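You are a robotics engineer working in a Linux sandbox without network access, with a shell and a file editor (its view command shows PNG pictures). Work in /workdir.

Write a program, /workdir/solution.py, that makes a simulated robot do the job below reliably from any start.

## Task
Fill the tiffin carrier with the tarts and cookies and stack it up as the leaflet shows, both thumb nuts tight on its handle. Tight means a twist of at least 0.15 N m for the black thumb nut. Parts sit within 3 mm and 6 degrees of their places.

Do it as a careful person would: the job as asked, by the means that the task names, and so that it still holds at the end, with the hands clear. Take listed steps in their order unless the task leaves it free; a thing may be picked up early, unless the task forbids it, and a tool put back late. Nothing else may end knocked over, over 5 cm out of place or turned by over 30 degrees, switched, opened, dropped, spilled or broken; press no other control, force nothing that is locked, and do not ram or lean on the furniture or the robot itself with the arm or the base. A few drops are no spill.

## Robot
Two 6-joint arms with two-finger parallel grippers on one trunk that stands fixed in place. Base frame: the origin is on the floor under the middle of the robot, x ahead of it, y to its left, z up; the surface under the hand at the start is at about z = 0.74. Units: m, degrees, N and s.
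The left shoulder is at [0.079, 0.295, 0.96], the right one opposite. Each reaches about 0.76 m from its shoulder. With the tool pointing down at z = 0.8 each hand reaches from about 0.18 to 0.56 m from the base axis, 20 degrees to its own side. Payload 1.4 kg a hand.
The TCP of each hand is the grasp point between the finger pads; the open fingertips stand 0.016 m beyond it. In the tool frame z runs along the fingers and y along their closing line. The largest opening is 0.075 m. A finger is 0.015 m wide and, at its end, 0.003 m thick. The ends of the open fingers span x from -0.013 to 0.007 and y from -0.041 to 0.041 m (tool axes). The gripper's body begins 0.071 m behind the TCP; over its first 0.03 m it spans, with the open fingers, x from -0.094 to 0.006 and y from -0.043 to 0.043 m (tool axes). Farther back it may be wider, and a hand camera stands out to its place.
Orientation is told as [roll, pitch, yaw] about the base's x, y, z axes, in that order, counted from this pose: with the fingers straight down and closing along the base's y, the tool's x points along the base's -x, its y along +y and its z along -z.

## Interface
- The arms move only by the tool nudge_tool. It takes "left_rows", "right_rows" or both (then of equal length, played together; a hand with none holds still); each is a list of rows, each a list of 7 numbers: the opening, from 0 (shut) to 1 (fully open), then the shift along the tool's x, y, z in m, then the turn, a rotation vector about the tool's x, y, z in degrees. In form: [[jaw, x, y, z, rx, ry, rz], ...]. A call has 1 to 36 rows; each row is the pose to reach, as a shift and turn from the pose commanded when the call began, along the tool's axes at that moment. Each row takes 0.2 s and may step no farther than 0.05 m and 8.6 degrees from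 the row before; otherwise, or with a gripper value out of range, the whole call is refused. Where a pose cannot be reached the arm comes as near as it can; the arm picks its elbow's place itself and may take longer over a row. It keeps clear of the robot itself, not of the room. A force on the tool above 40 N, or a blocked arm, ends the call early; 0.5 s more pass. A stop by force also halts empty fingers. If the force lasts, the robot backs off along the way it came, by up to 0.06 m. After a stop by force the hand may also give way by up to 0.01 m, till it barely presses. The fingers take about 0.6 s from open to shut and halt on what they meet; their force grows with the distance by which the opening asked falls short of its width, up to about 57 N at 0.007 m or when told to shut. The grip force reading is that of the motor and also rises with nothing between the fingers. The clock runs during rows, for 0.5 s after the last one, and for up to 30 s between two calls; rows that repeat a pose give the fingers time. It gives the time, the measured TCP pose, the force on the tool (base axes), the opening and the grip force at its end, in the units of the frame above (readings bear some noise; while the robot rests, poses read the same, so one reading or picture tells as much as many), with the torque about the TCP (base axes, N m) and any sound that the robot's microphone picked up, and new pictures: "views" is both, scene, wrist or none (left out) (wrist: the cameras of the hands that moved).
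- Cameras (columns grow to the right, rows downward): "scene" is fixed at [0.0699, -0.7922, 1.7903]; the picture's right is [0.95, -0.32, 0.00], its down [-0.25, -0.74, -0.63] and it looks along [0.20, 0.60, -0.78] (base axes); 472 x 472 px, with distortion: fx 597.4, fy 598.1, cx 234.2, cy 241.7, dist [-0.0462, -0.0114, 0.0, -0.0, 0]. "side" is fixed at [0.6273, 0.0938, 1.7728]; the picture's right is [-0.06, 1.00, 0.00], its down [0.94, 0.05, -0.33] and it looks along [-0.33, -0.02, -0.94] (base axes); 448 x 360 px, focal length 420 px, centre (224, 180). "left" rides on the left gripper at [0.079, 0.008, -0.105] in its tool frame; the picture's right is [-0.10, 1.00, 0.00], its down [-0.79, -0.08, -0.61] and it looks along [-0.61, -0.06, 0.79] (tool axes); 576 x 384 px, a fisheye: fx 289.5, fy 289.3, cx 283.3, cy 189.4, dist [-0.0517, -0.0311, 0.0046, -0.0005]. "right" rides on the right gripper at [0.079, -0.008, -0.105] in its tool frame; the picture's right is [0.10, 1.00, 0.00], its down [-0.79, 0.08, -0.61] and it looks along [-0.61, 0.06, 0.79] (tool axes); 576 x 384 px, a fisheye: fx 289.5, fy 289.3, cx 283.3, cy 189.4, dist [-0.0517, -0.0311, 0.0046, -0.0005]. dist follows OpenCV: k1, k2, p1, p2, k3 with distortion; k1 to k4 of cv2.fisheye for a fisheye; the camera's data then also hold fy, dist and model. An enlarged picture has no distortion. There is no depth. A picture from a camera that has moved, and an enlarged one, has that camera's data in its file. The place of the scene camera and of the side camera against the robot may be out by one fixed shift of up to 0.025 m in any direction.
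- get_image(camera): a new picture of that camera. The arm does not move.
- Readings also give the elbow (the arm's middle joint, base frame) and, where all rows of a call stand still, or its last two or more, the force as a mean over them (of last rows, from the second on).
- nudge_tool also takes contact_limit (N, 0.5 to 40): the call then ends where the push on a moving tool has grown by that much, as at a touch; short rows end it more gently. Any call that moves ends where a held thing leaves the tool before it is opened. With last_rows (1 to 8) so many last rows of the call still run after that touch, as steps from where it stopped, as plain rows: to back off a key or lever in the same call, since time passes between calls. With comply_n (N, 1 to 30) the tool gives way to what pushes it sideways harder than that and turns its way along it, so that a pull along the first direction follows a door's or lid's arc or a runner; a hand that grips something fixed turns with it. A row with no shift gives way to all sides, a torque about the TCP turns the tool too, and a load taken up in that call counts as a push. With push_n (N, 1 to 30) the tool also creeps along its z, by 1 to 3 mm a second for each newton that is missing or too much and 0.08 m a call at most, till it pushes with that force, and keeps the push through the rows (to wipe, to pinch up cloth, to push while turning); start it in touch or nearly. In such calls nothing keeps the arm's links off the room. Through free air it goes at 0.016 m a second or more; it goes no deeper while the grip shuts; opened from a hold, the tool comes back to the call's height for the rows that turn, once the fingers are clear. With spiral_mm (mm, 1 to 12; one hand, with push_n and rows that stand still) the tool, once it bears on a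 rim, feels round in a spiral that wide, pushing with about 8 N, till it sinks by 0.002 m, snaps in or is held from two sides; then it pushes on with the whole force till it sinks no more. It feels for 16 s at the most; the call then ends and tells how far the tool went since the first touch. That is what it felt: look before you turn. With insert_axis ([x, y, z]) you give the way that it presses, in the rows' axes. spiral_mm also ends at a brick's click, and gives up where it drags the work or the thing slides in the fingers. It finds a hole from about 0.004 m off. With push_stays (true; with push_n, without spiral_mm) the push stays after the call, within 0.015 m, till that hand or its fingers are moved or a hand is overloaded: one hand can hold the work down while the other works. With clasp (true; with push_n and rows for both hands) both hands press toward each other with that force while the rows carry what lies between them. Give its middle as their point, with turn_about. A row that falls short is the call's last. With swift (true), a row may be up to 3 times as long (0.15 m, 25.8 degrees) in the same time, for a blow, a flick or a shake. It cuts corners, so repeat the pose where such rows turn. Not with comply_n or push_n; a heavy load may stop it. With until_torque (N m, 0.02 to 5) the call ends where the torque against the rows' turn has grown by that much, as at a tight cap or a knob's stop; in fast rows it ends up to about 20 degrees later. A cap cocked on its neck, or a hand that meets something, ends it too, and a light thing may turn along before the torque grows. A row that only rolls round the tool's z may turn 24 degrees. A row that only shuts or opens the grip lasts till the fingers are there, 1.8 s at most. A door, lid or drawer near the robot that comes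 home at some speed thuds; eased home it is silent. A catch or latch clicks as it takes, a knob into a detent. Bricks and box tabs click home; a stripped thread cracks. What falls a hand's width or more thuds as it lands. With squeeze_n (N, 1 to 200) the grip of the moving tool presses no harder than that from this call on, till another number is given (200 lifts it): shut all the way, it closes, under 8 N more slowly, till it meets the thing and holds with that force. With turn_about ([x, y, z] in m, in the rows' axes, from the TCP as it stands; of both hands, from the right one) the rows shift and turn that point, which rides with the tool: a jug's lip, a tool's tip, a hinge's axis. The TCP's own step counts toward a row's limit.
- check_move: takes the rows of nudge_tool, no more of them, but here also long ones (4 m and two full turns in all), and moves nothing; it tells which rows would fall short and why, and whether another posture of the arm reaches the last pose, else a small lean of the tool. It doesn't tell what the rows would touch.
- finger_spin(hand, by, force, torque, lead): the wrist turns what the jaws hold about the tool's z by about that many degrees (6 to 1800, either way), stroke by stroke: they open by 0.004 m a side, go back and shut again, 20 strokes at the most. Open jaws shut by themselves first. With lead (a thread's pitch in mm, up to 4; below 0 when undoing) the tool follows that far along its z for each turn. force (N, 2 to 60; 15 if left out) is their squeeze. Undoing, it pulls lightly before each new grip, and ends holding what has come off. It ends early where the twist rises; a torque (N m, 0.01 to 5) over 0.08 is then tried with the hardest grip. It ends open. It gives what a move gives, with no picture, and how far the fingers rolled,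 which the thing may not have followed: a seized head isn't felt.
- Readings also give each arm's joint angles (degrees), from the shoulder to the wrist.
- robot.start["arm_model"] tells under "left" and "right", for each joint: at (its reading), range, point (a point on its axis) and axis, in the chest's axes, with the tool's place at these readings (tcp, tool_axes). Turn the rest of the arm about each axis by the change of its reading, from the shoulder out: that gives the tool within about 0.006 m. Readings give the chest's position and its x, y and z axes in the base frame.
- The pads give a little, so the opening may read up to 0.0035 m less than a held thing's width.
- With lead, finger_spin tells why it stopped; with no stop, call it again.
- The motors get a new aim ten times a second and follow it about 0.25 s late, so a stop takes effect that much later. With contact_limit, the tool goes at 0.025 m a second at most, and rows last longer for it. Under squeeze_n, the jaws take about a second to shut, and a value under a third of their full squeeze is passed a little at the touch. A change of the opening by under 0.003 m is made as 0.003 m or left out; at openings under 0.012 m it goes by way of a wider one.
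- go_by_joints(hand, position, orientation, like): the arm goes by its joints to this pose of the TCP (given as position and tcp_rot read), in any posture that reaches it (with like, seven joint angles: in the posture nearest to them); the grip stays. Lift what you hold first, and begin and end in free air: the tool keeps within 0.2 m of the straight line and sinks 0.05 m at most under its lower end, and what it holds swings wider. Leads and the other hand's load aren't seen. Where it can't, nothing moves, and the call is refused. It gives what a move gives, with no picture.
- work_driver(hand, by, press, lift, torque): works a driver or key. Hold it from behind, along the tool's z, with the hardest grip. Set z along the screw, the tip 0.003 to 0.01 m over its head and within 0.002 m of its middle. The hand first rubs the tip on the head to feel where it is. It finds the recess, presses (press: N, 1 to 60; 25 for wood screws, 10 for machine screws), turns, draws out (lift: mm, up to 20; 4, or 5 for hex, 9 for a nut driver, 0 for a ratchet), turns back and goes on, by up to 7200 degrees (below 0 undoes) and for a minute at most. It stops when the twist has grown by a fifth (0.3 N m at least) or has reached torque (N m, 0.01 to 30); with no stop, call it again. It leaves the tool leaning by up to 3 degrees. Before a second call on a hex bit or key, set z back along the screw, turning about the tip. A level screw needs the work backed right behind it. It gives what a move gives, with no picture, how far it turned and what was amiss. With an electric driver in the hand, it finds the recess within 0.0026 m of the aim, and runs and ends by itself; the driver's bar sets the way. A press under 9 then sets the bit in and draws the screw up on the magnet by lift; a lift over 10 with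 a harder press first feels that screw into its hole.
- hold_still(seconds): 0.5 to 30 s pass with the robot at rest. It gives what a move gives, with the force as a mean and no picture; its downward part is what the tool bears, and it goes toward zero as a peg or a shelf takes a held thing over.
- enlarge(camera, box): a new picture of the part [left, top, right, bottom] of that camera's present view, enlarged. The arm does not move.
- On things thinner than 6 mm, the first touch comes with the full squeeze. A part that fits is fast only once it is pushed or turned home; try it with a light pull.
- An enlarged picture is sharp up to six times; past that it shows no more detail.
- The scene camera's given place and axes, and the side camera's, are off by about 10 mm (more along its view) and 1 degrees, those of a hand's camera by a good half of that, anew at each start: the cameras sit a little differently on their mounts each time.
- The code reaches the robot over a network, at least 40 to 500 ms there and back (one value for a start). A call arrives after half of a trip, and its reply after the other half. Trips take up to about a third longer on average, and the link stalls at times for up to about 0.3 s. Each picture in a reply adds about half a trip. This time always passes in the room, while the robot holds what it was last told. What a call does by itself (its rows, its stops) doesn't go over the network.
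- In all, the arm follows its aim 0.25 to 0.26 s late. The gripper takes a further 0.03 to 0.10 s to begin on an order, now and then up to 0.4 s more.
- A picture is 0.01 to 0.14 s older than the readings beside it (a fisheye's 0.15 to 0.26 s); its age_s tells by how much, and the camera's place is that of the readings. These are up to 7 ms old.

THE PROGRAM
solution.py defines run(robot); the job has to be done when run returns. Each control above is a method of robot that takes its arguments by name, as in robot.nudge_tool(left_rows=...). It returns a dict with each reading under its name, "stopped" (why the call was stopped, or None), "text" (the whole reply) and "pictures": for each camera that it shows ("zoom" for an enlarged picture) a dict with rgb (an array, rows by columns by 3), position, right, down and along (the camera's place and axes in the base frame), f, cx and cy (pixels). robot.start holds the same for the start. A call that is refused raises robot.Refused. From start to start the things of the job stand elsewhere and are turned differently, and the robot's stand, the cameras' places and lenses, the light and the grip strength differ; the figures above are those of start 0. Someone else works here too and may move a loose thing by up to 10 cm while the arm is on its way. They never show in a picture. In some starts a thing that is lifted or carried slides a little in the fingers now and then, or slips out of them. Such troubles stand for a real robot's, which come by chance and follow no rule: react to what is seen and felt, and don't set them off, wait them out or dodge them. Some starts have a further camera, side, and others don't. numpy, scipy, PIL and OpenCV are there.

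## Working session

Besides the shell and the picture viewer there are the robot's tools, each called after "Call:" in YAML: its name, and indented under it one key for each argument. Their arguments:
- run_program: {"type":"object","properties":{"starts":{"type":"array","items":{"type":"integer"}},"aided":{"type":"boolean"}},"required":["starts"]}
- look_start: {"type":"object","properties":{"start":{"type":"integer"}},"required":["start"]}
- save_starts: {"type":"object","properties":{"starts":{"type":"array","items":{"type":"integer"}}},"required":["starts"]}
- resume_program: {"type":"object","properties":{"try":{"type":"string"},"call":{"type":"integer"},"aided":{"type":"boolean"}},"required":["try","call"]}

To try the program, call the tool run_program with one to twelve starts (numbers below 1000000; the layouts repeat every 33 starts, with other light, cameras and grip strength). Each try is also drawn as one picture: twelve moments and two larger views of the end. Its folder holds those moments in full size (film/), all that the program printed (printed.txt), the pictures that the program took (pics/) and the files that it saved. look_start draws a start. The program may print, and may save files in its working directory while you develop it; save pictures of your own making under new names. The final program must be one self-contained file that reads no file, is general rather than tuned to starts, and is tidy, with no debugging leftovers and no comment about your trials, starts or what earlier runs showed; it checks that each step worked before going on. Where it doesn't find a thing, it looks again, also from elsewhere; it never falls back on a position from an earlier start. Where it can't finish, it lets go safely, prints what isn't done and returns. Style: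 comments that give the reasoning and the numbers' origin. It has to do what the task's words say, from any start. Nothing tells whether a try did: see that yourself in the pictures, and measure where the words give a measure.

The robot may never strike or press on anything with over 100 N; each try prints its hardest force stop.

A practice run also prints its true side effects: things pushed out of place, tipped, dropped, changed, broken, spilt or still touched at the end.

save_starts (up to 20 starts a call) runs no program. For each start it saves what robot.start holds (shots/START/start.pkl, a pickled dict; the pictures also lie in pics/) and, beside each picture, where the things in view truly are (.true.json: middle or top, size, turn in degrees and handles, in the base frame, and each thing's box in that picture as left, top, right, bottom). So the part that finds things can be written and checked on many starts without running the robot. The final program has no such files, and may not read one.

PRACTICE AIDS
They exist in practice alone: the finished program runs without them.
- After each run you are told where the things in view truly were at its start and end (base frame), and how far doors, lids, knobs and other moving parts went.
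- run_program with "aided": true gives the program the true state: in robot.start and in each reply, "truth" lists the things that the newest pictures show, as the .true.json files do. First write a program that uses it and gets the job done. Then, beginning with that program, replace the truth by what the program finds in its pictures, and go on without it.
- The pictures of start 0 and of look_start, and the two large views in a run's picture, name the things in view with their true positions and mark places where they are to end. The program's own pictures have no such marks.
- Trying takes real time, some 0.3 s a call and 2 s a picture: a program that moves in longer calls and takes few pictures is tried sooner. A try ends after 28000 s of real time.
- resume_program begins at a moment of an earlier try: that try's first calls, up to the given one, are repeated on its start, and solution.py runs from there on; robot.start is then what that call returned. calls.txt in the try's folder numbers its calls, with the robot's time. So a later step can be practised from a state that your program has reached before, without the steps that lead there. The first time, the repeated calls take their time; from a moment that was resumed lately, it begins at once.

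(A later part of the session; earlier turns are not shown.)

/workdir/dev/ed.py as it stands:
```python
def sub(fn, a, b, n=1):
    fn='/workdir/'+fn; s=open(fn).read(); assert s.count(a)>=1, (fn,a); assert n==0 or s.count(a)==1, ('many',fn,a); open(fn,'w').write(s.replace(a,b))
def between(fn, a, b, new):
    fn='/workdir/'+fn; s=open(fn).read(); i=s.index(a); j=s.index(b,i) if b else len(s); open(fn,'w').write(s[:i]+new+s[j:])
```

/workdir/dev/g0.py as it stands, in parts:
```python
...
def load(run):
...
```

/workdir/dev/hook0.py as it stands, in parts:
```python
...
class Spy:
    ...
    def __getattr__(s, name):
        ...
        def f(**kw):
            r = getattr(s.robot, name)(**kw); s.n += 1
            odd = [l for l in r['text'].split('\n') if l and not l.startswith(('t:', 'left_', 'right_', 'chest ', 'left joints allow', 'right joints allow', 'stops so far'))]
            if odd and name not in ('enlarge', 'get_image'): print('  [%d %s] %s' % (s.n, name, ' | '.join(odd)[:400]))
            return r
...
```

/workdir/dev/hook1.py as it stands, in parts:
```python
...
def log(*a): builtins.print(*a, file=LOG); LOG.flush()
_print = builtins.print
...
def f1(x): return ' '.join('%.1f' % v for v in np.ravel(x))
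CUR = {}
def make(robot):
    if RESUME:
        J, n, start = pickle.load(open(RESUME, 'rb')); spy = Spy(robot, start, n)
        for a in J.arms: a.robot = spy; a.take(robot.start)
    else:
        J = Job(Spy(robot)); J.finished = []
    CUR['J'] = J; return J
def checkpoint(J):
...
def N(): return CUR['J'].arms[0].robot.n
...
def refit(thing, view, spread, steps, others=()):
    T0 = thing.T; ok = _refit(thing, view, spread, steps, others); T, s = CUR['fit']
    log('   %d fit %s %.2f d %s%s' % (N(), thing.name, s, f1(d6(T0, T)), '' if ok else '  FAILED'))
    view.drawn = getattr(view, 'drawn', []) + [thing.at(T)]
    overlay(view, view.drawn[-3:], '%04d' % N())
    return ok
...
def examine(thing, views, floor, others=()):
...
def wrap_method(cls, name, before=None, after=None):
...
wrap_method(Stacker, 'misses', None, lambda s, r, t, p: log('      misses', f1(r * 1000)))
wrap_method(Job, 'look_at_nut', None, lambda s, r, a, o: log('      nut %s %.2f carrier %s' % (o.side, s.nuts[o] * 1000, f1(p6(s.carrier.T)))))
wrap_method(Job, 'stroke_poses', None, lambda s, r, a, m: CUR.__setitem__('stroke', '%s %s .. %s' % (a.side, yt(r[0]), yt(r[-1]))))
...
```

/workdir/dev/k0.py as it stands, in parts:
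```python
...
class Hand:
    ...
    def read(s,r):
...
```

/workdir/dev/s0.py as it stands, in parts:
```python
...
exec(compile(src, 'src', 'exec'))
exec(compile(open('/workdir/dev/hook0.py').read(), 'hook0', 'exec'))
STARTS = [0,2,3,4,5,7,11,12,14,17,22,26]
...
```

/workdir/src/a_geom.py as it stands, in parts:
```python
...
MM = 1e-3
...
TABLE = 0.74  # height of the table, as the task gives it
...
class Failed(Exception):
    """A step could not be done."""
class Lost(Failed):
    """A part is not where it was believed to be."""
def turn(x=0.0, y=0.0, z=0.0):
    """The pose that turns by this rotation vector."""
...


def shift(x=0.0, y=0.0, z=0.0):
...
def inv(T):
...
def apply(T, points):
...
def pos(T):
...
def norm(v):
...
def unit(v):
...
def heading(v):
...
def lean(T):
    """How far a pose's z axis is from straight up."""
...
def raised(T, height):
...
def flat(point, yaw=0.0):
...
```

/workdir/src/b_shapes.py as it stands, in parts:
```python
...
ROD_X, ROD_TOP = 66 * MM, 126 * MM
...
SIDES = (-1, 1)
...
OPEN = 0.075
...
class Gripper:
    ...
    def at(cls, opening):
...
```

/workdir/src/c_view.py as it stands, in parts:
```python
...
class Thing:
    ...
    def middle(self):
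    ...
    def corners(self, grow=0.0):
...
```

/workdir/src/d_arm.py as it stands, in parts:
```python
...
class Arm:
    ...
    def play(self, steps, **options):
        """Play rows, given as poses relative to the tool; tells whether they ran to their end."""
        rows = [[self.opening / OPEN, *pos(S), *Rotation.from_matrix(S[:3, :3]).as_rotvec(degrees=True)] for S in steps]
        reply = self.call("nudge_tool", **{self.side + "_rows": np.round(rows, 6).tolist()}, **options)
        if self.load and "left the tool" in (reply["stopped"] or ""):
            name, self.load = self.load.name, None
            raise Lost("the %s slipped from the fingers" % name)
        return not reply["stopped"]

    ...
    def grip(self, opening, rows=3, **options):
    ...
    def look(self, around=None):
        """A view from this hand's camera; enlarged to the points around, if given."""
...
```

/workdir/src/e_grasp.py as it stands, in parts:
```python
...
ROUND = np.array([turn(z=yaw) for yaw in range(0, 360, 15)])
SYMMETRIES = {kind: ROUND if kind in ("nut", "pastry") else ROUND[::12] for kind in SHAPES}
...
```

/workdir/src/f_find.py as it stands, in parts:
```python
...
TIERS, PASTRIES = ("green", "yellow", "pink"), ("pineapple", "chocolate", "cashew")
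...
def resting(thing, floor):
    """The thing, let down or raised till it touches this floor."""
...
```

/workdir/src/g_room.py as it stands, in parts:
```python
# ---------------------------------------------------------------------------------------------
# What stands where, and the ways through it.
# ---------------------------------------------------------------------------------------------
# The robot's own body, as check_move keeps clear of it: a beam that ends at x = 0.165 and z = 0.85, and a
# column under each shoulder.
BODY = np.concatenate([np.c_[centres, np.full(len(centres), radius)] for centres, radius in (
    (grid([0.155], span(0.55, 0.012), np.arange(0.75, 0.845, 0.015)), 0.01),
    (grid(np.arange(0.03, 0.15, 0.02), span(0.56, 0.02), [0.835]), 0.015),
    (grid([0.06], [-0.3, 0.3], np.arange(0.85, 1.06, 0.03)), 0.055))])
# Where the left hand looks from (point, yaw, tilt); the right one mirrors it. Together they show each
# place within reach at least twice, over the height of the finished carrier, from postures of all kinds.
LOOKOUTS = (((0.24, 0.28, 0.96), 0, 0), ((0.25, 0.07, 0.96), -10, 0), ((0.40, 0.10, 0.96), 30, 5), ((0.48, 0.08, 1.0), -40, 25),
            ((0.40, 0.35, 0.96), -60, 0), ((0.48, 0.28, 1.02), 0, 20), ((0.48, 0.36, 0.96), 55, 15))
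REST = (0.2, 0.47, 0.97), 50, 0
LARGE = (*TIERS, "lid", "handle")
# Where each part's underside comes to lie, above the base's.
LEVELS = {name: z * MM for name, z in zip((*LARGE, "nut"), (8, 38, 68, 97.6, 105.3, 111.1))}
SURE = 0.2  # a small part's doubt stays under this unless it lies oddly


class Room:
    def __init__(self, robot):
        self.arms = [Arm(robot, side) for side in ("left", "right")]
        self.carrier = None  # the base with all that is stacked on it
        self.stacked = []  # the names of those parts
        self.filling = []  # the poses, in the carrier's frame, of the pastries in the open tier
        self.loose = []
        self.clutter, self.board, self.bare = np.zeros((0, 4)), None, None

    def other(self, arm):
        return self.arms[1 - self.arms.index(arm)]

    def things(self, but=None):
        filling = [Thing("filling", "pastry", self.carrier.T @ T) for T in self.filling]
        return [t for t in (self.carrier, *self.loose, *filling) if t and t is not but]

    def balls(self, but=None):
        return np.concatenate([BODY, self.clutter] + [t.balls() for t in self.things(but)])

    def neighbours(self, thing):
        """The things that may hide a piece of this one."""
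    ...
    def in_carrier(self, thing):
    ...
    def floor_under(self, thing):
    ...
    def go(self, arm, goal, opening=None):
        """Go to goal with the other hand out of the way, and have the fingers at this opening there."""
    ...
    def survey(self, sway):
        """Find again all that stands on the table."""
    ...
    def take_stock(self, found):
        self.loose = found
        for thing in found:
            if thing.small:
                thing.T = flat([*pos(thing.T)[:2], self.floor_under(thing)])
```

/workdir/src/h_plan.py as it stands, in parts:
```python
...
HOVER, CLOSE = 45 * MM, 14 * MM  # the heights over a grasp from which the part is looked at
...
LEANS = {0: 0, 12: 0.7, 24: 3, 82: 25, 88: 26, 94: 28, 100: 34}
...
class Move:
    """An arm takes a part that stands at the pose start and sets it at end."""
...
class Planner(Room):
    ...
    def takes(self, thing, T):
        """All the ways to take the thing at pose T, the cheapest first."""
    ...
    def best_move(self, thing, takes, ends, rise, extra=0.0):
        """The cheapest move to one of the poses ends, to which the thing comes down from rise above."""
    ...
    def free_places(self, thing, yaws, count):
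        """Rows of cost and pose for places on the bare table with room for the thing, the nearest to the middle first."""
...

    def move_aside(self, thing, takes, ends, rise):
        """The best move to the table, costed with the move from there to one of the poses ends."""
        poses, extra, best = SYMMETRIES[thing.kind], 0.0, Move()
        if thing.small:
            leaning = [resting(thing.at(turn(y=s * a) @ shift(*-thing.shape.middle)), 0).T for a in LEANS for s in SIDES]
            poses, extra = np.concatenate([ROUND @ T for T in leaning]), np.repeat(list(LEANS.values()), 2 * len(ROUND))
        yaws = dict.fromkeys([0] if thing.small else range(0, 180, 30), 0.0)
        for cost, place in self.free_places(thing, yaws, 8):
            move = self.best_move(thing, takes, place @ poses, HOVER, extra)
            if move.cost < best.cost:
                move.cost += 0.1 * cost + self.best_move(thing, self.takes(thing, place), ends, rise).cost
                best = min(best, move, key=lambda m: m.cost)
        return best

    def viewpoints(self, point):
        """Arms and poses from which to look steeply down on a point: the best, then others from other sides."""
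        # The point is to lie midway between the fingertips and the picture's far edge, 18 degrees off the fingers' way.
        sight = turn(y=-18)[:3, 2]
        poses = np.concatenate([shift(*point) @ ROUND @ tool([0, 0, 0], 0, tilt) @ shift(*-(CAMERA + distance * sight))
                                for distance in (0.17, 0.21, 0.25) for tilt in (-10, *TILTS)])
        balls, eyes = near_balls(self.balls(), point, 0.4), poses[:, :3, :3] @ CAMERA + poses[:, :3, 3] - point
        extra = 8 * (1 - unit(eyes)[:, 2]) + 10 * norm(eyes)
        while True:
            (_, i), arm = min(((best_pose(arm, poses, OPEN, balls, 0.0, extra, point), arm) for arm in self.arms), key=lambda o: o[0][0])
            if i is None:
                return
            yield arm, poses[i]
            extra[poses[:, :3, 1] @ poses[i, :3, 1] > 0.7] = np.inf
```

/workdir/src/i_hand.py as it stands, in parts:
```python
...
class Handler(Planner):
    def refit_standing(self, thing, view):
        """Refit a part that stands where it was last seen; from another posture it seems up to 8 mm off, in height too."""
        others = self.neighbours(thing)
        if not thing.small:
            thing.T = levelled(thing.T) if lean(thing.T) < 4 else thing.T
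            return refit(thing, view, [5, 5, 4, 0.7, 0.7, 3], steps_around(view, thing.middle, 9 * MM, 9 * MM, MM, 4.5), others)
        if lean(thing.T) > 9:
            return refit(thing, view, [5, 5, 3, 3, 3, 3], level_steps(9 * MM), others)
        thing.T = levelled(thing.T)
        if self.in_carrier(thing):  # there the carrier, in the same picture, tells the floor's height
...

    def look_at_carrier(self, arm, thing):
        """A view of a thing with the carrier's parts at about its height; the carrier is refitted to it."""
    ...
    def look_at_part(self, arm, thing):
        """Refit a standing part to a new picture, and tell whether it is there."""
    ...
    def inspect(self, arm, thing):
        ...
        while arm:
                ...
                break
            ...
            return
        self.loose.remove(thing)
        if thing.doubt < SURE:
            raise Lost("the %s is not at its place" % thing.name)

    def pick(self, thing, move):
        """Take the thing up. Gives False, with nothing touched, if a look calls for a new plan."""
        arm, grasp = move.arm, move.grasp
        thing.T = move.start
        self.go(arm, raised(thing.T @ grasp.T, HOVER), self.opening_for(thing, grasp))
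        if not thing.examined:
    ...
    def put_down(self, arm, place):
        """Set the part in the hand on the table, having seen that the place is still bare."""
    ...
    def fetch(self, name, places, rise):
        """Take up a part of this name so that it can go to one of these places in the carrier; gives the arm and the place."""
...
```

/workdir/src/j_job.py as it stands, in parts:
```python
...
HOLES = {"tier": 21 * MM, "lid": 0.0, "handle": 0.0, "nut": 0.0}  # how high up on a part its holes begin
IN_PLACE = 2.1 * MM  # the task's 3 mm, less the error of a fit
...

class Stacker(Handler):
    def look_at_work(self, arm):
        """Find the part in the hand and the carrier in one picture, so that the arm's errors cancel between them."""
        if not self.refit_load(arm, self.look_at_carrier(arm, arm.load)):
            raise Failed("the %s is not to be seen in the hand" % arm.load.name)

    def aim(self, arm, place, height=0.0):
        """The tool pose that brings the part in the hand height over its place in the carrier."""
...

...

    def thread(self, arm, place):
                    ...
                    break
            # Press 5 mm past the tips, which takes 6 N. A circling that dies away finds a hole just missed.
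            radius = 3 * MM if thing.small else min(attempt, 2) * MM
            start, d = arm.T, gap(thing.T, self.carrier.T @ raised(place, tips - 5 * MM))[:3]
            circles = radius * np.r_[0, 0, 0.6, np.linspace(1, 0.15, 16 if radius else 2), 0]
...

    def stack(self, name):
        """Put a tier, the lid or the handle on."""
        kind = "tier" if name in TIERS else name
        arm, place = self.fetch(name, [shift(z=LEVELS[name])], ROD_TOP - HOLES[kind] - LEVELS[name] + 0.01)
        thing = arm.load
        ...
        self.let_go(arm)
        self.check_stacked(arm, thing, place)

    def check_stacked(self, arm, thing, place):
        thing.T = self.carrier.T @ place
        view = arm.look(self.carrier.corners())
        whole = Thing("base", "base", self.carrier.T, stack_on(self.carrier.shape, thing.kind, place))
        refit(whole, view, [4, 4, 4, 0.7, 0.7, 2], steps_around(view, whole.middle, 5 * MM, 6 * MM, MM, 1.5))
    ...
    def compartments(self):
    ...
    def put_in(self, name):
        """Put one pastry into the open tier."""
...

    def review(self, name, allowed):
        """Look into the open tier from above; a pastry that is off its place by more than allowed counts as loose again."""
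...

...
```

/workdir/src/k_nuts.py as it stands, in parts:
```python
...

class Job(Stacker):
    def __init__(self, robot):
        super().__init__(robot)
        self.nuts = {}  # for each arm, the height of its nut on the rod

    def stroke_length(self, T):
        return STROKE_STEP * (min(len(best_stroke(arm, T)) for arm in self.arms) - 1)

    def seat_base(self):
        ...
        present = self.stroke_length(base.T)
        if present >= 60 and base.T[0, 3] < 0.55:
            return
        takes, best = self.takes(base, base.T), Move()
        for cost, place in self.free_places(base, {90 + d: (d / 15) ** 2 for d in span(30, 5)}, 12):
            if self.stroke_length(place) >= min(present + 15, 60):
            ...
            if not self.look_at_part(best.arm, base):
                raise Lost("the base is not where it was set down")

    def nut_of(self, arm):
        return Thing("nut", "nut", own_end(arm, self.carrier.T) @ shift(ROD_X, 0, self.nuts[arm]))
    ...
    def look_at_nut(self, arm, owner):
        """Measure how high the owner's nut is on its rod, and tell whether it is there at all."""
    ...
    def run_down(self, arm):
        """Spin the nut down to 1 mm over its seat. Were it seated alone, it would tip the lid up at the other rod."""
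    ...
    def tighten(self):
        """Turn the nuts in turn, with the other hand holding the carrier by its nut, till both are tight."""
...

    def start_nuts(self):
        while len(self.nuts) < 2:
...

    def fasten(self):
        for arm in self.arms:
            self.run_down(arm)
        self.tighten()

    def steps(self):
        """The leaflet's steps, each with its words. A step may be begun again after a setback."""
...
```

```bash
cd /workdir; cut -c1-200 runs/031_start0/log.txt
```

```text
===== first_survey [] 0
 stock 440.1 50.6 89.3 yellow 262.8 237.0 740.0 0.00; green 306.6 436.3 740.0 0.00; pink 499.7 373.6 740.0 0.00; lid 490.4 216.9 740.0 0.00; handle 339.1 43.8 740.0 0.00; nut 566.3 -84.5 740.0 0.02; c
===== seat_base [] 30
===== stack ['green'] 30
 30 pick green at 306.6 436.3 740.0 lean 0 left cost 3.0 yaw 108 tilt 10 -> 440.1 50.6 748.0 lean 0 yaw -1 tilt 10
   33 fit green 0.80 d -2.8 3.6 1.5 1.0 0.4 0.0
   35 fit green 0.80 d 0.2 -0.1 0.0 1.0 0.4 -0.0
   37 grip 0.0 -> 2.1 F 56.7
   39 fit green 0.81 d -1.3 -0.3 -0.1 -0.1 -0.1 -0.3
      in hand 0.0 1.7 0.5 0.1 0.2 0.2
   41 fit base 0.62 d -0.5 -1.0 2.2 -0.2 -0.1 0.3
   41 fit green 0.81 d -1.9 -1.6 -1.3 0.0 2.8 0.0
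      in hand 2.1 0.0 1.5 0.1 3.0 0.2
   44 fit base 0.68 d -0.1 0.0 0.3 -0.3 -0.2 0.2
   44 fit green 0.81 d 0.2 0.2 0.1 -0.1 -0.1 -0.0
      in hand 1.9 0.2 1.5 0.2 2.9 0.2
      misses 1.3 -0.6 4.1 1.3 -0.2 4.4
   47 fit base 0.67 d -0.1 -0.1 -0.3 -0.3 -0.3 -0.1
   47 fit green 0.81 d 0.2 0.2 -0.2 0.1 0.0 -0.1
      in hand 1.7 0.4 1.7 0.2 2.9 0.3
      misses -0.3 -1.5 4.3 -0.3 -1.6 4.0
   50 fit base 0.68 d -0.2 -0.1 0.2 -0.4 -0.3 -0.1
   50 fit green 0.80 d -0.1 0.2 0.0 0.1 0.0 0.1
      in hand 1.8 0.5 1.6 0.0 2.9 0.1
      misses -0.3 -0.9 5.2 -0.3 -1.7 5.0
   52 fit base 0.69 d -0.2 -0.7 0.4 -0.4 -0.2 -0.1
   52 fit green 0.80 d 0.2 -0.2 0.2 -0.1 0.0 -0.1
      in hand 1.6 0.3 1.5 0.1 2.9 0.2
      misses -0.3 -0.2 -2.4 -0.3 -1.2 -2.2
   55 fit base 0.71 d 0.3 0.5 -0.2 -0.4 -0.3 0.0
   55 fit green 0.82 d -0.4 -0.3 -0.0 0.1 0.0 0.0
      in hand 2.0 0.0 1.5 0.0 3.0 0.2
      misses -0.7 0.8 1.9 -0.7 0.6 1.8
   58 fit base 0.69 d 0.5 0.6 0.1 -0.4 -0.2 0.2
   58 fit green 0.82 d 0.2 0.3 -0.3 -0.0 0.0 -0.0
      in hand 1.9 0.4 1.8 0.1 3.0 0.2
      misses -0.6 -0.6 3.2 -0.6 0.1 3.7
   60 fit base 0.70 d -0.4 -0.3 0.2 -0.5 -0.2 -0.2
   60 fit green 0.81 d -0.2 -0.0 0.4 0.0 0.1 0.1
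      in hand 1.9 0.3 1.4 0.0 3.1 0.1
      misses -0.8 -0.2 -3.9 -0.8 0.0 -3.7
   62 fit base 0.75 d -0.1 0.2 -0.9 -0.3 -0.1 0.2
   62 fit green 0.81 d -0.5 0.1 0.0 0.0 0.3 -0.0
      in hand 2.4 0.4 1.2 0.0 3.4 0.2
   64 grip 11.0 -> 11.1 F 0.0
   66 fit base 0.72 d 0.8 -0.6 0.4 -0.0 -0.5 -0.1
   66 fit base 0.65 d -0.1 -0.0 0.2 -0.0 -0.1 0.0
   66 fit green 0.77 d 0.1 -0.0 -0.2 -0.1 0.0 -0.0
===== put_in ['pineapple'] 66
 66 pick pineapple at 553.4 -34.9 740.0 lean 0 right cost 5.3 yaw 19 tilt 30 -> 462.2 71.4 754.9 lean 1 yaw 49 tilt 31
   69 examine pineapple doubt 0.02 -> pineapple lean 0 score 0.67 lead 0.21 d 0.1 2.8 2.1 (0.4s)
 69 pick pineapple at 553.5 -32.0 742.1 lean 0 right cost 4.7 yaw 19 tilt 31 -> 462.2 71.4 754.9 lean 1 yaw 49 tilt 31
   71 fit pineapple 0.69 d 0.4 0.2 0.0 0.1 0.1 -0.0
   74 fit pineapple 0.64 d -0.6 0.2 0.5 0.2 -0.1 -0.0
   80 fit pineapple 0.69 d 0.1 -0.8 0.4 -0.0 -0.2 -0.0
   81 grip 0.0 -> 26.5 F 2.0
   83 fit pineapple 0.72 d 0.1 0.4 0.5 0.6 -0.7 -0.6
      in hand 0.5 0.2 -0.8 0.2 -0.1 -0.4
   85 fit base 0.76 d -0.9 3.0 2.4 0.4 -0.0 -0.1
   85 fit pineapple 0.78 d -1.0 0.6 -0.5 0.1 0.6 -0.2
      in hand 1.0 1.0 -0.5 0.2 -0.1 -0.4
   88 fit base 0.73 d -0.2 0.3 -0.3 0.4 0.0 -0.2
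   88 fit pineapple 0.77 d 0.8 -0.7 0.7 1.2 -0.7 0.1
      in hand 0.5 -0.1 -0.8 0.2 -0.1 -0.4
   92 grip 35.4 -> 35.4 F 0.0
   94 fit base 0.77 d 0.3 0.2 0.2 0.4 -0.0 0.3
   94 fit pineapple 0.75 d -3.5 -1.0 -0.1 -0.0 0.1 -0.0
===== put_in ['pineapple'] 94
 94 pick pineapple at 225.7 -187.5 740.0 lean 0 left cost 7.6 yaw -150 tilt 40 -> 461.3 30.2 756.8 lean 0 yaw -30 tilt 40
   98 examine pineapple doubt 0.06 -> chocolate lean 177 score -0.13 lead 0.04 d 12.1 2.2 -4.4 (0.6s)
   102 examine pineapple doubt 0.06 -> chocolate lean 80 score -0.12 lead 0.06 d 10.8 11.0 4.3 (0.5s)
```

```bash
cd /workdir; python - <<'EOF'
exec(open('/workdir/dev/ed.py').read())
# slip: the part is believed to lie below
sub('src/d_arm.py','''            name, self.load = self.load.name, None
            raise Lost("the %s slipped from the fingers" % name)''','''            fallen, self.load = self.load, None
            fallen.T = flat([*pos(fallen.T)[:2], TABLE], heading(fallen.T[:3, 0]))
            raise Lost("the %s slipped from the fingers" % fallen.name)''')
sub('src/g_room.py','''        self.loose = []
''','''        self.loose = []
        self.mirages = []  # places where a small part seemed to be, and a close look showed none
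''')
sub('src/g_room.py','''self.floor_under(thing)])
''','''self.floor_under(thing)])
                thing.doubt += any(norm(thing.middle[:2] - xy) < 0.01 for xy in self.mirages)
''')
sub('src/i_hand.py','''        self.loose.remove(thing)
        if thing.doubt < SURE:''','''        self.loose.remove(thing)
        self.mirages.append(thing.middle[:2])
        if thing.doubt < SURE:''')
between('src/h_plan.py','    def move_aside','    def viewpoints','''    def move_aside(self, thing, takes, ends=None, rise=0.0):
        """The best move to the table, costed with the move from there to one of the poses ends, if these are given."""
        poses, extra, best = SYMMETRIES[thing.kind], 0.0, Move()
        if thing.small:
            leaning = [resting(thing.at(turn(y=s * a) @ shift(*-thing.shape.middle)), 0).T for a in LEANS for s in SIDES]
            poses, extra = np.concatenate([ROUND @ T for T in leaning]), np.repeat(list(LEANS.values()), 2 * len(ROUND))
        yaws = dict.fromkeys([0] if thing.small else range(0, 180, 30), 0.0)
        for cost, place in self.free_places(thing, yaws, 8):
            move = self.best_move(thing, takes, place @ poses, HOVER, extra)
            if move.cost < best.cost:
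                move.cost += 0.1 * cost
                if ends is not None:
                    move.cost += self.best_move(thing, self.takes(thing, place), ends, rise).cost
                best = min(best, move, key=lambda m: m.cost)
        return best

''')
between('src/j_job.py','    def review(',None,'''    def review(self):
        """Look into the open tier from above. A pastry that is off its place counts as loose again."""
        places, found, name = self.compartments(), {}, PASTRIES[len(self.stacked) - 1]
        self.loose = [t for t in self.loose if not self.in_carrier(t)]
        tier = Thing("tier", "tier", raised(self.carrier.T, LEVELS[self.stacked[-1]]))
        for _, (arm, pose) in zip(range(3), self.viewpoints(tier.middle)):
            self.go(arm, pose, OPEN)
            view = self.look_at_carrier(arm, tier)
            for k, place in enumerate(places):
                guess = Thing(name, "pastry", self.carrier.T @ place)
                seen, score, _ = examine(guess, [view], guess.T[2, 3], [self.carrier])
                if score > max(0.3, found.get(k, (0,))[0]) and self.refit_standing(seen, view, [self.carrier]):
                    found[k] = score, inv(self.carrier.T) @ seen.T
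            if sum(score > 0.45 for score, _ in found.values()) >= max(len(self.filling), 1):
                break
        # Each round of setting straight may disturb another pastry, so the bar comes down toward the task's own.
        allowed, self.filling = min(IN_PLACE + 0.25 * MM * self.rounds, 2.8 * MM), []
        for k, (_, T) in found.items():
            if lean(T) < 6 and norm(pos(T) - pos(places[k])) < allowed:
                self.filling.append(T)
            else:
                self.loose.append(Thing(name, "pastry", self.carrier.T @ T))
                self.loose[-1].examined = True
        self.filled = len(self.stacked) - (len(self.filling) < 4)

    def fill(self, name):
        """A piece of work on the open tier: the next pastry, or the check of all four."""
        if len(self.filling) < 4:
            return self.put_in(name)
        self.review()
        self.rounds = self.rounds + 1 if len(self.filling) < 4 else 0
        if self.rounds > 6:
            raise Failed("the %s pastries do not all sit in their places" % name)
''')
sub('src/j_job.py','''class Stacker(Handler):
''','''class Stacker(Handler):
    def __init__(self, robot):
        super().__init__(robot)
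        self.filled = 0  # how many tiers have been seen to be rightly filled
        self.rounds = 0  # how often the open tier has been found wanting

''')
sub('src/i_hand.py','''    def refit_standing(self, thing, view):''','''    def refit_standing(self, thing, view, others=None):''')
sub('src/i_hand.py','''        others = self.neighbours(thing)
        if not thing.small:''','''        others = others or self.neighbours(thing)
        if not thing.small:''')
sub('src/j_job.py','''            # Press 5 mm past the tips, which takes 6 N.''','''            # Press 7 mm past the tips: friction swallows 2, and the rest would take 6 N.''')
sub('src/j_job.py','tips - 5 * MM','tips - 7 * MM')
sub('src/j_job.py','''        self.check_stacked(arm, thing, place)

    def check_stacked(self, arm, thing, place):
        thing.T = self.carrier.T @ place
        view = arm.look(self.carrier.corners())
''','''        self.loose.remove(thing)
        self.check_stacked(arm, name)

    def check_stacked(self, arm, name):
        """See that this part lies in its place on the carrier, and count it as part of the carrier."""
        place = shift(z=LEVELS[name])
        thing = Thing(name, KINDS[name], self.carrier.T @ place)
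        view = arm.look(np.r_[thing.corners(10 * MM), self.carrier.at(raised(self.carrier.T, -0.1)).corners()[1::2]])
''')
sub('src/j_job.py','''        self.loose.remove(thing)
        self.stacked.append(thing.name)''','''        self.stacked.append(name)''')
sub('src/j_job.py','''        kind = "tier" if name in TIERS else name
        arm, place = self.fetch(name, [shift(z=LEVELS[name])], ROD_TOP - HOLES[kind] - LEVELS[name] + 0.01)''','''        arm, place = self.fetch(name, [shift(z=LEVELS[name])], ROD_TOP - HOLES[KINDS[name]] - LEVELS[name] + 0.01)''')
sub('src/j_job.py','''np.r_[thing.corners(10 * MM), self.carrier.at(raised(self.carrier.T, -0.1)).corners()[1::2]]''','''np.r_[thing.corners(10 * MM), thing.at(self.carrier.T).corners()]''')
sub('src/g_room.py','''LARGE = (*TIERS, "lid", "handle")
''','''LARGE = (*TIERS, "lid", "handle")
KINDS = {name: "tier" if name in TIERS else name for name in LARGE}
''')
between('src/k_nuts.py','    def start_nuts',None,'''    def fasten(self):
        for arm in self.arms:
            self.run_down(arm)
        self.tighten()
        self.tight = True
''')
sub('src/k_nuts.py','class Job(Stacker):','class Fastener(Stacker):')
sub('src/k_nuts.py','''        self.nuts = {}  # for each arm, the height of its nut on the rod
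''','''        self.nuts = {}  # for each arm, the height of its nut on the rod
        self.seated = self.tight = False
''')
sub('src/k_nuts.py','''        if present >= 60 and base.T[0, 3] < 0.55:
            return
''','''        if present >= 60 and base.T[0, 3] < 0.55:
            self.seated = True
            return
''')
sub('src/k_nuts.py','''                raise Lost("the base is not where it was set down")
''','''                raise Lost("the base is not where it was set down")
        self.seated = True
''')
open('/workdir/src/l_run.py','w').write('''

# ---------------------------------------------------------------------------------------------
# The whole job, and getting over setbacks.
# ---------------------------------------------------------------------------------------------
SETBACKS = 7  # a step is given up after so many


class Job(Fastener):
    def open_steps(self):
        """The leaflet's steps that are still to do, each in words and as a piece of work toward it."""
        steps = [(self.carrier, "finding the parts", self.first_survey), (self.seated, "setting the base ready", self.seat_base)]
        for k, name in enumerate(LARGE):
            steps.append((name in self.stacked, "the %s" % (name + " tier" if name in TIERS else name), partial(self.stack, name)))
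            if name in TIERS:
                steps.append((self.filled > k, "the four %s pastries" % PASTRIES[k], partial(self.fill, PASTRIES[k])))
        steps += [(len(self.nuts) == 2, "putting on the nuts", self.start_nut), (self.tight, "tightening the nuts", self.fasten)]
        return [(words, work) for done, words, work in steps if not done]

    def empty_hands(self):
        for arm in self.arms:
            if arm.opening == 0 and not arm.load:
                arm.grip(min(arm.width + 9 * MM, OPEN))
        for arm in self.arms:
            if arm.load:
                move = self.move_aside(arm.load, [Move(0.0, arm, arm.grasp)])
                if not move.arm:
                    raise Failed("there is no place to set the %s down" % arm.load.name)
                self.put_down(arm, move.end)

    def recover(self, sway):
        """Set down what is held and find out how things stand, on the table and on the carrier."""
        self.empty_hands()
        if not self.carrier:
            return
        self.survey(sway)
        for name in LARGE[len(self.stacked):][:1]:
            # The part that is due and isn't on the table may have slid down the rods.
            if self.filled >= min(len(self.stacked), 3) and all(t.name != name for t in self.loose):
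                self.check_stacked(self.go_to_see(raised(self.carrier.T, LEVELS[name] + 0.01)), name)
        if self.stacked and self.stacked[-1] in TIERS:
            self.review()
        if "handle" in self.stacked:
            for owner in self.arms:
                self.nuts.setdefault(owner, ROD_TOP - 8 * MM)
                if not self.look_at_nut(self.go_to_see(self.nut_of(owner).T), owner):
                    del self.nuts[owner]

    def go_to_see(self, T):
        for arm, pose in self.viewpoints(pos(T)):
            self.go(arm, pose, OPEN)
            return arm
        raise Failed("no hand can get a view of the carrier")

    def do(self, troubles):
        """Work through the steps; troubles are the errors that count as a setback."""
        setbacks, sound = {}, True
        while self.open_steps():
            words, work = self.open_steps()[0]
            try:
                if sound:
                    work()
                else:
                    self.recover(sway=(setbacks.get(words, 0) + 2) % 3 - 1)
                sound = True
            except troubles as trouble:
                print("Setback with %s: %s." % (words, trouble))
                setbacks[words], sound = setbacks.get(words, 0) + 1, False
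                if setbacks[words] > SETBACKS:
                    return

    def withdraw(self, troubles):
        for action in [self.empty_hands] * 3 + [partial(self.park, arm) for arm in self.arms]:
            try:
                action()
            except troubles as trouble:
                print("Setback in withdrawing: %s." % trouble)


def run(robot):
    job, troubles = Job(robot), (Failed, robot.Refused)
    job.do(troubles)
    job.withdraw(troubles)
    undone = [words for words, _ in job.open_steps()]
    print("Not done: %s." % ", ".join(undone) if undone else "The carrier is filled and stacked, and both nuts are tight.")
''')
sub('src/l_run.py','''(setbacks.get(words, 0) + 2) % 3 - 1''','''setbacks.get(words, 1) % 3 - 1''')
# dev hooks
sub('dev/hook0.py','''r = getattr(s.robot, name)(**kw); s.n += 1''','''r = getattr(s.robot, name)(**kw); s.n += 1; s.last = r''')
sub('dev/hook1.py',"""        J = Job(Spy(robot)); J.finished = []""","""        J = Job(Spy(robot))""")
sub('dev/hook1.py','''    view.drawn =''','''    tr = CUR['J'].arms[0].robot.last.get('truth'); C = CUR['J'].carrier
    if tr and thing.kind == 'pastry':
        tr = tr['things'] if isinstance(tr, dict) else tr
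        base = [t for t in tr if 'base' in t['name']]; m = apply(T, [0, 0, .0107])
        if base: CUR['base'] = np.array(base[0]['centre']) - [0, 0, .063]
        if 'base' in CUR and norm(m[:2] - pos(C.T)[:2]) < .07:
            e = min(((m - pos(C.T)) - (np.array(t['centre']) - CUR['base']) for t in tr), key=norm); w = unit(m - view.eye)
            log('        vs truth %s along %.1f' % (f1(e * 1000), e @ w * 1000))
    view.drawn =''')
sub('dev/hook1.py',"wrap_method(Job, 'look_at_nut'","wrap_method(Fastener, 'look_at_nut'")
EOF
cat > dev/x15.py <<'EOF'
for _n in ('put_in', 'stack', 'review', 'start_nut', 'run_down', 'seat_base', 'first_survey', 'recover', 'tighten'):
    wrap_method(Job, _n, (lambda n: lambda s, *a, **k: (checkpoint(s) if n != 'first_survey' else 0, log('=====', n, [x for x in a if isinstance(x, str)], N())))(_n))
wrap_method(Job, 'review', None, lambda s, r, *a: log('   filling', ' | '.join(f1(pos(T) * 1000) for T in s.filling), ' off:', ' | '.join(f1(pos(inv(s.carrier.T) @ t.T) * 1000) for t in s.loose if s.in_carrier(t))))
def print(*a, **k):
    log(*a)
    if str(a[0]).startswith(('Setback', 'Not done', 'The carrier')): _print(N(), *a)
def run(robot):
    job, troubles = make(robot), (Failed, robot.Refused)
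    if globals().get('BEFORE'): BEFORE(job)
    job.do(troubles)
    job.withdraw(troubles)
    undone = [words for words, _ in job.open_steps()]
    print("Not done: %s." % ", ".join(undone) if undone else "The carrier is filled and stacked, and both nuts are tight.")
EOF
cat > dev/x17.py <<'EOF'
_lg = Handler.let_go
def let_go(s, arm):
    t = arm.load
    if t.kind == 'pastry' and s.in_carrier(t):
        log('   before release'); s.look_at_work(arm); log('      rel', f1(pos(inv(s.carrier.T) @ t.T) * 1000))
        arm.load = None; arm.grip(arm.grasp.parting); log('   opened'); u = t.at(t.T.copy()); s.look_at_part(arm, u); log('      rel', f1(pos(inv(s.carrier.T) @ u.T) * 1000))
    _lg(s, arm)
Handler.let_go = let_go
EOF
./build.sh dev/hook0.py dev/hook1.py dev/x15.py dev/x17.py
```

```text
(no output)
```

Call:
run_program:
  starts: [1]
  aided: true

```text
start 1: the program ran to its end; ended at 2447 s after 829 calls; force stops 0; side effects: tiffin chocolate0 broken; picture: runs/032_start1/film.png
truly, at the start (base frame, m): tiffin carrier base middle [0.414, 0.1, 0.803], turned -95.0 degrees; green tiffin tier middle [0.261, 0.447, 0.755], turned 89.0 degrees; baked pineapple tart middle [0.625, -0.089, 0.751], turned 69.0 degrees; baked pineapple tart middle [0.548, 0.031, 0.751], turned 16.0 degrees; baked pineapple tart middle [0.539, -0.036, 0.751], turned -165.0 degrees; baked pineapple tart middle [0.454, -0.167, 0.759], turned 131.0 degrees; yellow tiffin tier middle [0.304, 0.275, 0.755], turned 6.0 degrees; chocolate tart middle [0.199, -0.117, 0.751], turned 159.0 degrees; chocolate tart middle [0.348, -0.245, 0.751], turned -47.0 degrees; chocolate tart middle [0.347, -0.036, 0.759], turned -97.0 degrees; chocolate tart middle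 [0.557, -0.178, 0.751], turned 80.0 degrees; pink tiffin tier middle [0.498, 0.415, 0.755], turned -2.0 degrees; cashew cookie middle [0.341, -0.159, 0.759], turned -115.0 degrees; cashew cookie middle [0.445, -0.017, 0.759], turned 178.0 degrees; cashew cookie middle [0.23, -0.247, 0.751], turned -28.0 degrees; cashew cookie middle [0.275, -0.132, 0.759], turned -56.0 degrees
truly, at the end (base frame, m): tiffin carrier base middle [0.414, 0.1, 0.803], turned -95.0 degrees; green tiffin tier middle [0.414, 0.1, 0.763], turned 85.0 degrees; baked pineapple tart middle [0.439, 0.12, 0.763], turned 103.0 degrees; baked pineapple tart middle [0.394, 0.122, 0.763], turned 96.0 degrees; baked pineapple tart middle [0.434, 0.077, 0.763], turned -171.0 degrees; baked pineapple tart middle [0.389, 0.08, 0.763], turned 169.0 degrees; yellow tiffin tier middle [0.413, 0.1, 0.793], turned 85.0 degrees; chocolate tart middle [0.389, 0.13, 0.793], turned 104.0 degrees; chocolate tart middle [0.433, 0.077, 0.793], turned -86.0 degrees; chocolate tart middle [0.388, 0.079, 0.793], turned -101.0 degrees; chocolate tart middle [0.438, 0.119, 0.793], turned 141.0 degrees; pink tiffin tier middle [0.498, 0.415, 0.755], turned -2.0 degrees; cashew cookie middle [0.341, -0.159, 0.759], turned -115.0 degrees; cashew cookie middle [0.445, -0.017, 0.759], turned 178.0 degrees; cashew cookie middle [0.23, -0.247, 0.751], turned -28.0 degrees; cashew cookie middle [0.275, -0.132, 0.759], turned -56.0 degrees
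571 Setback with the four chocolate pastries: no hand can bring the chocolate to its place.
604 Setback with the four chocolate pastries: no hand can bring the chocolate to its place.
666 Setback with the four chocolate pastries: no hand can bring the chocolate to its place.
700 Setback with the four chocolate pastries: no hand can bring the chocolate to its place.
732 Setback with the four chocolate pastries: no hand can bring the chocolate to its place.
764 Setback with the four chocolate pastries: no hand can bring the chocolate to its place.
796 Setback with the four chocolate pastries: no hand can bring the chocolate to its place.
828 Setback with the four chocolate pastries: no hand can bring the chocolate to its place.
829 Not done: the four chocolate pastries, the pink tier, the four cashew pastries, the lid, the handle, putting on the nuts, tightening the nuts.
```

```bash
cd /workdir; grep -n "=====\|pick\|grip 0\|filling\|Setback\|rel \|\[[0-9]" runs/032_start1/log.txt | cut -c1-170 | head -120
```

```text
1:===== first_survey [] 0
3:===== seat_base [] 30
4:===== stack ['green'] 30
5: 30 pick green at 265.9 453.9 740.0 lean 0 left cost 2.0 yaw -2 tilt -0 -> 414.2 102.4 748.0 lean 0 yaw -6 tilt 0
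8:   37 grip 0.0 -> 2.5 F 57.1
49:===== put_in ['pineapple'] 65
50: 65 pick pineapple at 623.3 -91.7 740.0 lean 0 right cost 5.1 yaw 4 tilt 30 -> 437.4 120.6 755.1 lean 1 yaw 43 tilt 30
52: 68 pick pineapple at 624.1 -94.4 740.6 lean 1 right cost 4.6 yaw 5 tilt 31 -> 437.4 120.6 755.1 lean 1 yaw 43 tilt 30
56:   80 grip 0.0 -> 28.1 F 0.1
76:      rel 22.4 -22.2 12.3
82:      rel 19.9 -21.2 11.8
87:===== put_in ['pineapple'] 100
88: 100 pick pineapple at 537.9 -37.2 740.0 lean 0 left cost 5.5 yaw -49 tilt 30 -> 432.2 75.3 756.4 lean 1 yaw -55 tilt 30
90: 105 pick pineapple at 537.1 -41.8 745.1 lean 1 left cost 5.2 yaw -50 tilt 31 -> 432.2 75.3 756.4 lean 1 yaw -55 tilt 30
94:   114 grip 0.0 -> 26.6 F 1.5
110:      rel -22.7 -22.7 12.8
116:      rel -21.6 -22.0 11.8
121:===== put_in ['pineapple'] 131
122: 131 pick pineapple at 547.5 30.2 740.0 lean 0 right cost 5.8 yaw 41 tilt 30 -> 394.4 123.9 755.7 lean 1 yaw 125 tilt 30
124: 135 pick pineapple at 548.1 28.5 740.8 lean 1 right cost 5.5 yaw 41 tilt 31 -> 394.4 123.9 755.7 lean 1 yaw 125 tilt 30
128:   148 grip 0.0 -> 26.6 F 1.7
148:      rel 20.9 23.4 13.1
154:      rel 20.0 20.6 11.4
159:===== put_in ['pineapple'] 169
160: 169 pick pineapple at 453.8 -170.5 748.0 lean 0 right cost 9.1 yaw 15 tilt 10 -> 386.6 78.7 756.1 lean 1 yaw 54 tilt 10
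162: 171 pick pineapple at 450.7 -170.1 748.1 lean 1 right cost 8.5 yaw 15 tilt 9 -> 386.6 78.7 756.1 lean 1 yaw 54 tilt 10
166:   179 grip 0.0 -> 24.1 F 5.4
190:      rel -20.6 22.7 14.9
196:      rel -21.9 23.2 12.0
201:===== review [] 205
215:   filling -20.6 -21.6 12.0 | -21.5 23.3 11.6  off: 20.5 -21.0 12.2 | 19.9 20.5 11.9
216:===== put_in ['pineapple'] 209
217: 209 pick pineapple at 434.1 119.5 756.4 lean 0 right cost 10.7 yaw 49 tilt 30 -> 435.6 121.1 756.1 lean 1 yaw 43 tilt 30
227:   221 grip 0.0 -> 24.5 F 3.8
244:      rel 22.6 -22.0 12.9
250:      rel 22.0 -22.9 11.8
255:===== put_in ['pineapple'] 238
256: 238 pick pineapple at 392.8 123.5 756.4 lean 0 right cost 14.1 yaw 131 tilt 30 -> 392.1 124.3 757.0 lean 1 yaw 125 tilt 31
266:   252 grip 0.0 -> 27.0 F 1.3
287:      rel 21.3 22.6 12.7
293:      rel 20.4 21.8 11.4
298:===== review [] 271
312:   filling -20.5 -21.5 11.6 | -21.3 23.3 11.9 | 22.7 -22.8 11.9 | 20.4 21.6 12.1  off: 
313:===== stack ['yellow'] 275
314: 275 pick yellow at 306.0 280.2 740.0 lean 0 left cost 1.3 yaw -85 tilt 10 -> 412.2 99.1 782.6 lean 1 yaw -6 tilt 10
317:   281 grip 0.0 -> 2.2 F 57.1
374:===== put_in ['chocolate'] 320
375: 320 pick chocolate at 554.5 -180.8 740.0 lean 0 right cost 3.3 yaw -15 tilt 30 -> 437.9 120.8 785.6 lean 1 yaw 39 tilt 30
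377: 323 pick chocolate at 554.5 -183.7 741.3 lean 0 right cost 2.9 yaw -13 tilt 30 -> 437.9 120.8 785.6 lean 1 yaw 39 tilt 30
381:   332 grip 0.0 -> 25.6 F 3.0
401:      rel 21.3 -21.6 43.5
407:      rel 21.4 -22.7 42.0
412:===== put_in ['chocolate'] 355
413: 355 pick chocolate at 342.5 -244.2 740.0 lean 0 left cost 3.5 yaw -60 tilt 40 -> 433.1 75.7 785.5 lean 1 yaw -50 tilt 39
417: 366 pick chocolate at 342.3 -246.9 741.8 lean 1 left cost 3.5 yaw -60 tilt 40 -> 433.1 75.7 785.5 lean 1 yaw -50 tilt 39
419: 371 pick chocolate at 342.3 -246.9 741.8 lean 0 left cost 3.2 yaw -60 tilt 40 -> 433.1 75.7 785.5 lean 1 yaw -50 tilt 39
423: 379 pick chocolate at 342.6 -246.7 741.6 lean 1 left cost 3.5 yaw -60 tilt 40 -> 433.1 75.7 785.5 lean 1 yaw -50 tilt 39
425: 384 pick chocolate at 342.6 -246.7 741.6 lean 0 left cost 3.2 yaw -60 tilt 40 -> 433.1 75.7 785.5 lean 1 yaw -50 tilt 39
429: 392 pick chocolate at 342.7 -246.6 741.7 lean 1 left cost 3.5 yaw -60 tilt 40 -> 433.1 75.7 785.5 lean 1 yaw -50 tilt 39
431: 397 pick chocolate at 342.7 -246.6 741.7 lean 0 left cost 3.2 yaw -60 tilt 40 -> 433.1 75.7 785.5 lean 1 yaw -50 tilt 39
434: 403 pick chocolate at 339.1 -247.5 766.2 lean 176 left cost 34.8 yaw -32 tilt 53 -> 548.0 58.1 754.1 lean 88 yaw 90 tilt -37
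438:   417 grip 0.0 -> 28.4 F 0.8
444: 426 pick chocolate at 548.0 58.1 754.1 lean 88 right cost 16.0 yaw -90 tilt -33 -> 433.1 75.7 785.5 lean 1 yaw -20 tilt 54
446: 430 pick chocolate at 546.2 34.5 752.3 lean 80 left cost 9.5 yaw 91 tilt -33 -> 433.1 75.7 785.5 lean 1 yaw -65 tilt 46
450:   445 grip 0.0 -> 23.8 F 4.8
466:      rel -22.9 -26.5 41.1
472:      rel -21.3 -23.7 41.9
477:===== put_in ['chocolate'] 462
478: 462 pick chocolate at 193.1 -112.5 740.0 lean 0 left cost 7.6 yaw -29 tilt -10 -> 393.6 125.4 785.7 lean 0 yaw -35 tilt -10
480: 464 pick chocolate at 191.9 -115.2 746.9 lean 2 left cost 8.4 yaw 1 tilt -19 -> 348.5 30.1 742.2 lean 12 yaw -75 tilt -8
484:   475 grip 0.0 -> 24.1 F 4.4
490: 484 pick chocolate at 348.5 30.1 742.2 lean 12 right cost 6.3 yaw 86 tilt 29 -> 393.6 125.4 785.7 lean 0 yaw 124 tilt 40
494: 492 pick chocolate at 350.8 44.7 734.7 lean 2 left cost 10.3 yaw -105 tilt -12 -> 393.6 125.4 785.7 lean 0 yaw -36 tilt -10
496: 495 pick chocolate at 350.8 44.7 734.7 lean 0 left cost 10.3 yaw -105 tilt -10 -> 393.6 125.4 785.7 lean 0 yaw -36 tilt -10
500: 504 pick chocolate at 347.0 34.3 736.4 lean 4 left cost 7.3 yaw -88 tilt 7 -> 393.6 125.4 785.7 lean 0 yaw -65 tilt 11
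504:   519 grip 0.0 -> 21.2 F 1.4
528:      rel 21.4 22.2 43.0
534:      rel 29.1 17.9 42.3
539:===== put_in ['chocolate'] 541
540: 541 pick chocolate at 345.8 -33.6 748.0 lean 0 right cost 6.9 yaw 90 tilt 20 -> 389.1 80.5 785.3 lean 1 yaw 39 tilt 20
542: 544 pick chocolate at 341.9 -34.9 750.9 lean 1 right cost 6.0 yaw 42 tilt 20 -> 389.1 80.5 785.3 lean 1 yaw 39 tilt 20
546:   551 grip 0.0 -> 27.4 F 1.8
562:      rel -22.7 23.0 43.7
568:      rel -22.7 22.9 42.0
573:===== review [] 567
587:   filling -21.4 -21.8 42.0  off: -22.9 23.5 61.0 | 20.2 -20.3 42.0 | 32.2 27.1 57.3
588:===== put_in ['chocolate'] 571
589:Setback with the four chocolate pastries: no hand can bring the chocolate to its place.
590:===== recover [] 571
592:===== review [] 601
606:   filling -21.4 -21.8 42.0  off: -23.1 23.4 60.4 | 20.2 -20.3 42.0 | 32.1 27.2 57.0
607:===== put_in ['chocolate'] 604
608:Setback with the four chocolate pastries: no hand can bring the chocolate to its place.
609:===== recover [] 604
611:===== review [] 633
625:   filling -21.4 -21.8 42.0 | -23.2 23.3 41.9  off: 20.2 -20.3 42.0 | 32.1 27.2 57.2
626:===== put_in ['chocolate'] 636
627: 636 pick chocolate at 434.7 119.0 786.1 lean 0 right cost 9.0 yaw 30 tilt 30 -> 437.0 120.9 786.1 lean 0 yaw 39 tilt 30
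637:   649 grip 0.0 -> 25.6 F 2.6
654:      rel 21.2 -22.7 42.3
660:      rel 20.1 -22.0 41.9
665:===== put_in ['chocolate'] 666
666:Setback with the four chocolate pastries: no hand can bring the chocolate to its place.
667:===== recover [] 666
669:===== review [] 697
683:   filling -21.4 -21.7 41.8 | 21.0 -22.2 42.2  off: -23.1 23.5 60.8 | 32.0 27.1 57.2
684:===== put_in ['chocolate'] 700
685:Setback with the four chocolate pastries: no hand can bring the chocolate to its place.
686:===== recover [] 700
688:===== review [] 729
702:   filling -21.3 -21.7 41.8 | 20.9 -22.2 42.2  off: -23.2 23.4 60.5 | 32.1 27.1 58.4
703:===== put_in ['chocolate'] 732
704:Setback with the four chocolate pastries: no hand can bring the chocolate to its place.
705:===== recover [] 732
707:===== review [] 761
721:   filling -21.4 -21.8 41.8 | 21.0 -22.2 42.2  off: -23.2 23.4 60.4 | 32.0 27.1 57.8
722:===== put_in ['chocolate'] 764
723:Setback with the four chocolate pastries: no hand can bring the chocolate to its place.
724:===== recover [] 764
726:===== review [] 793
```

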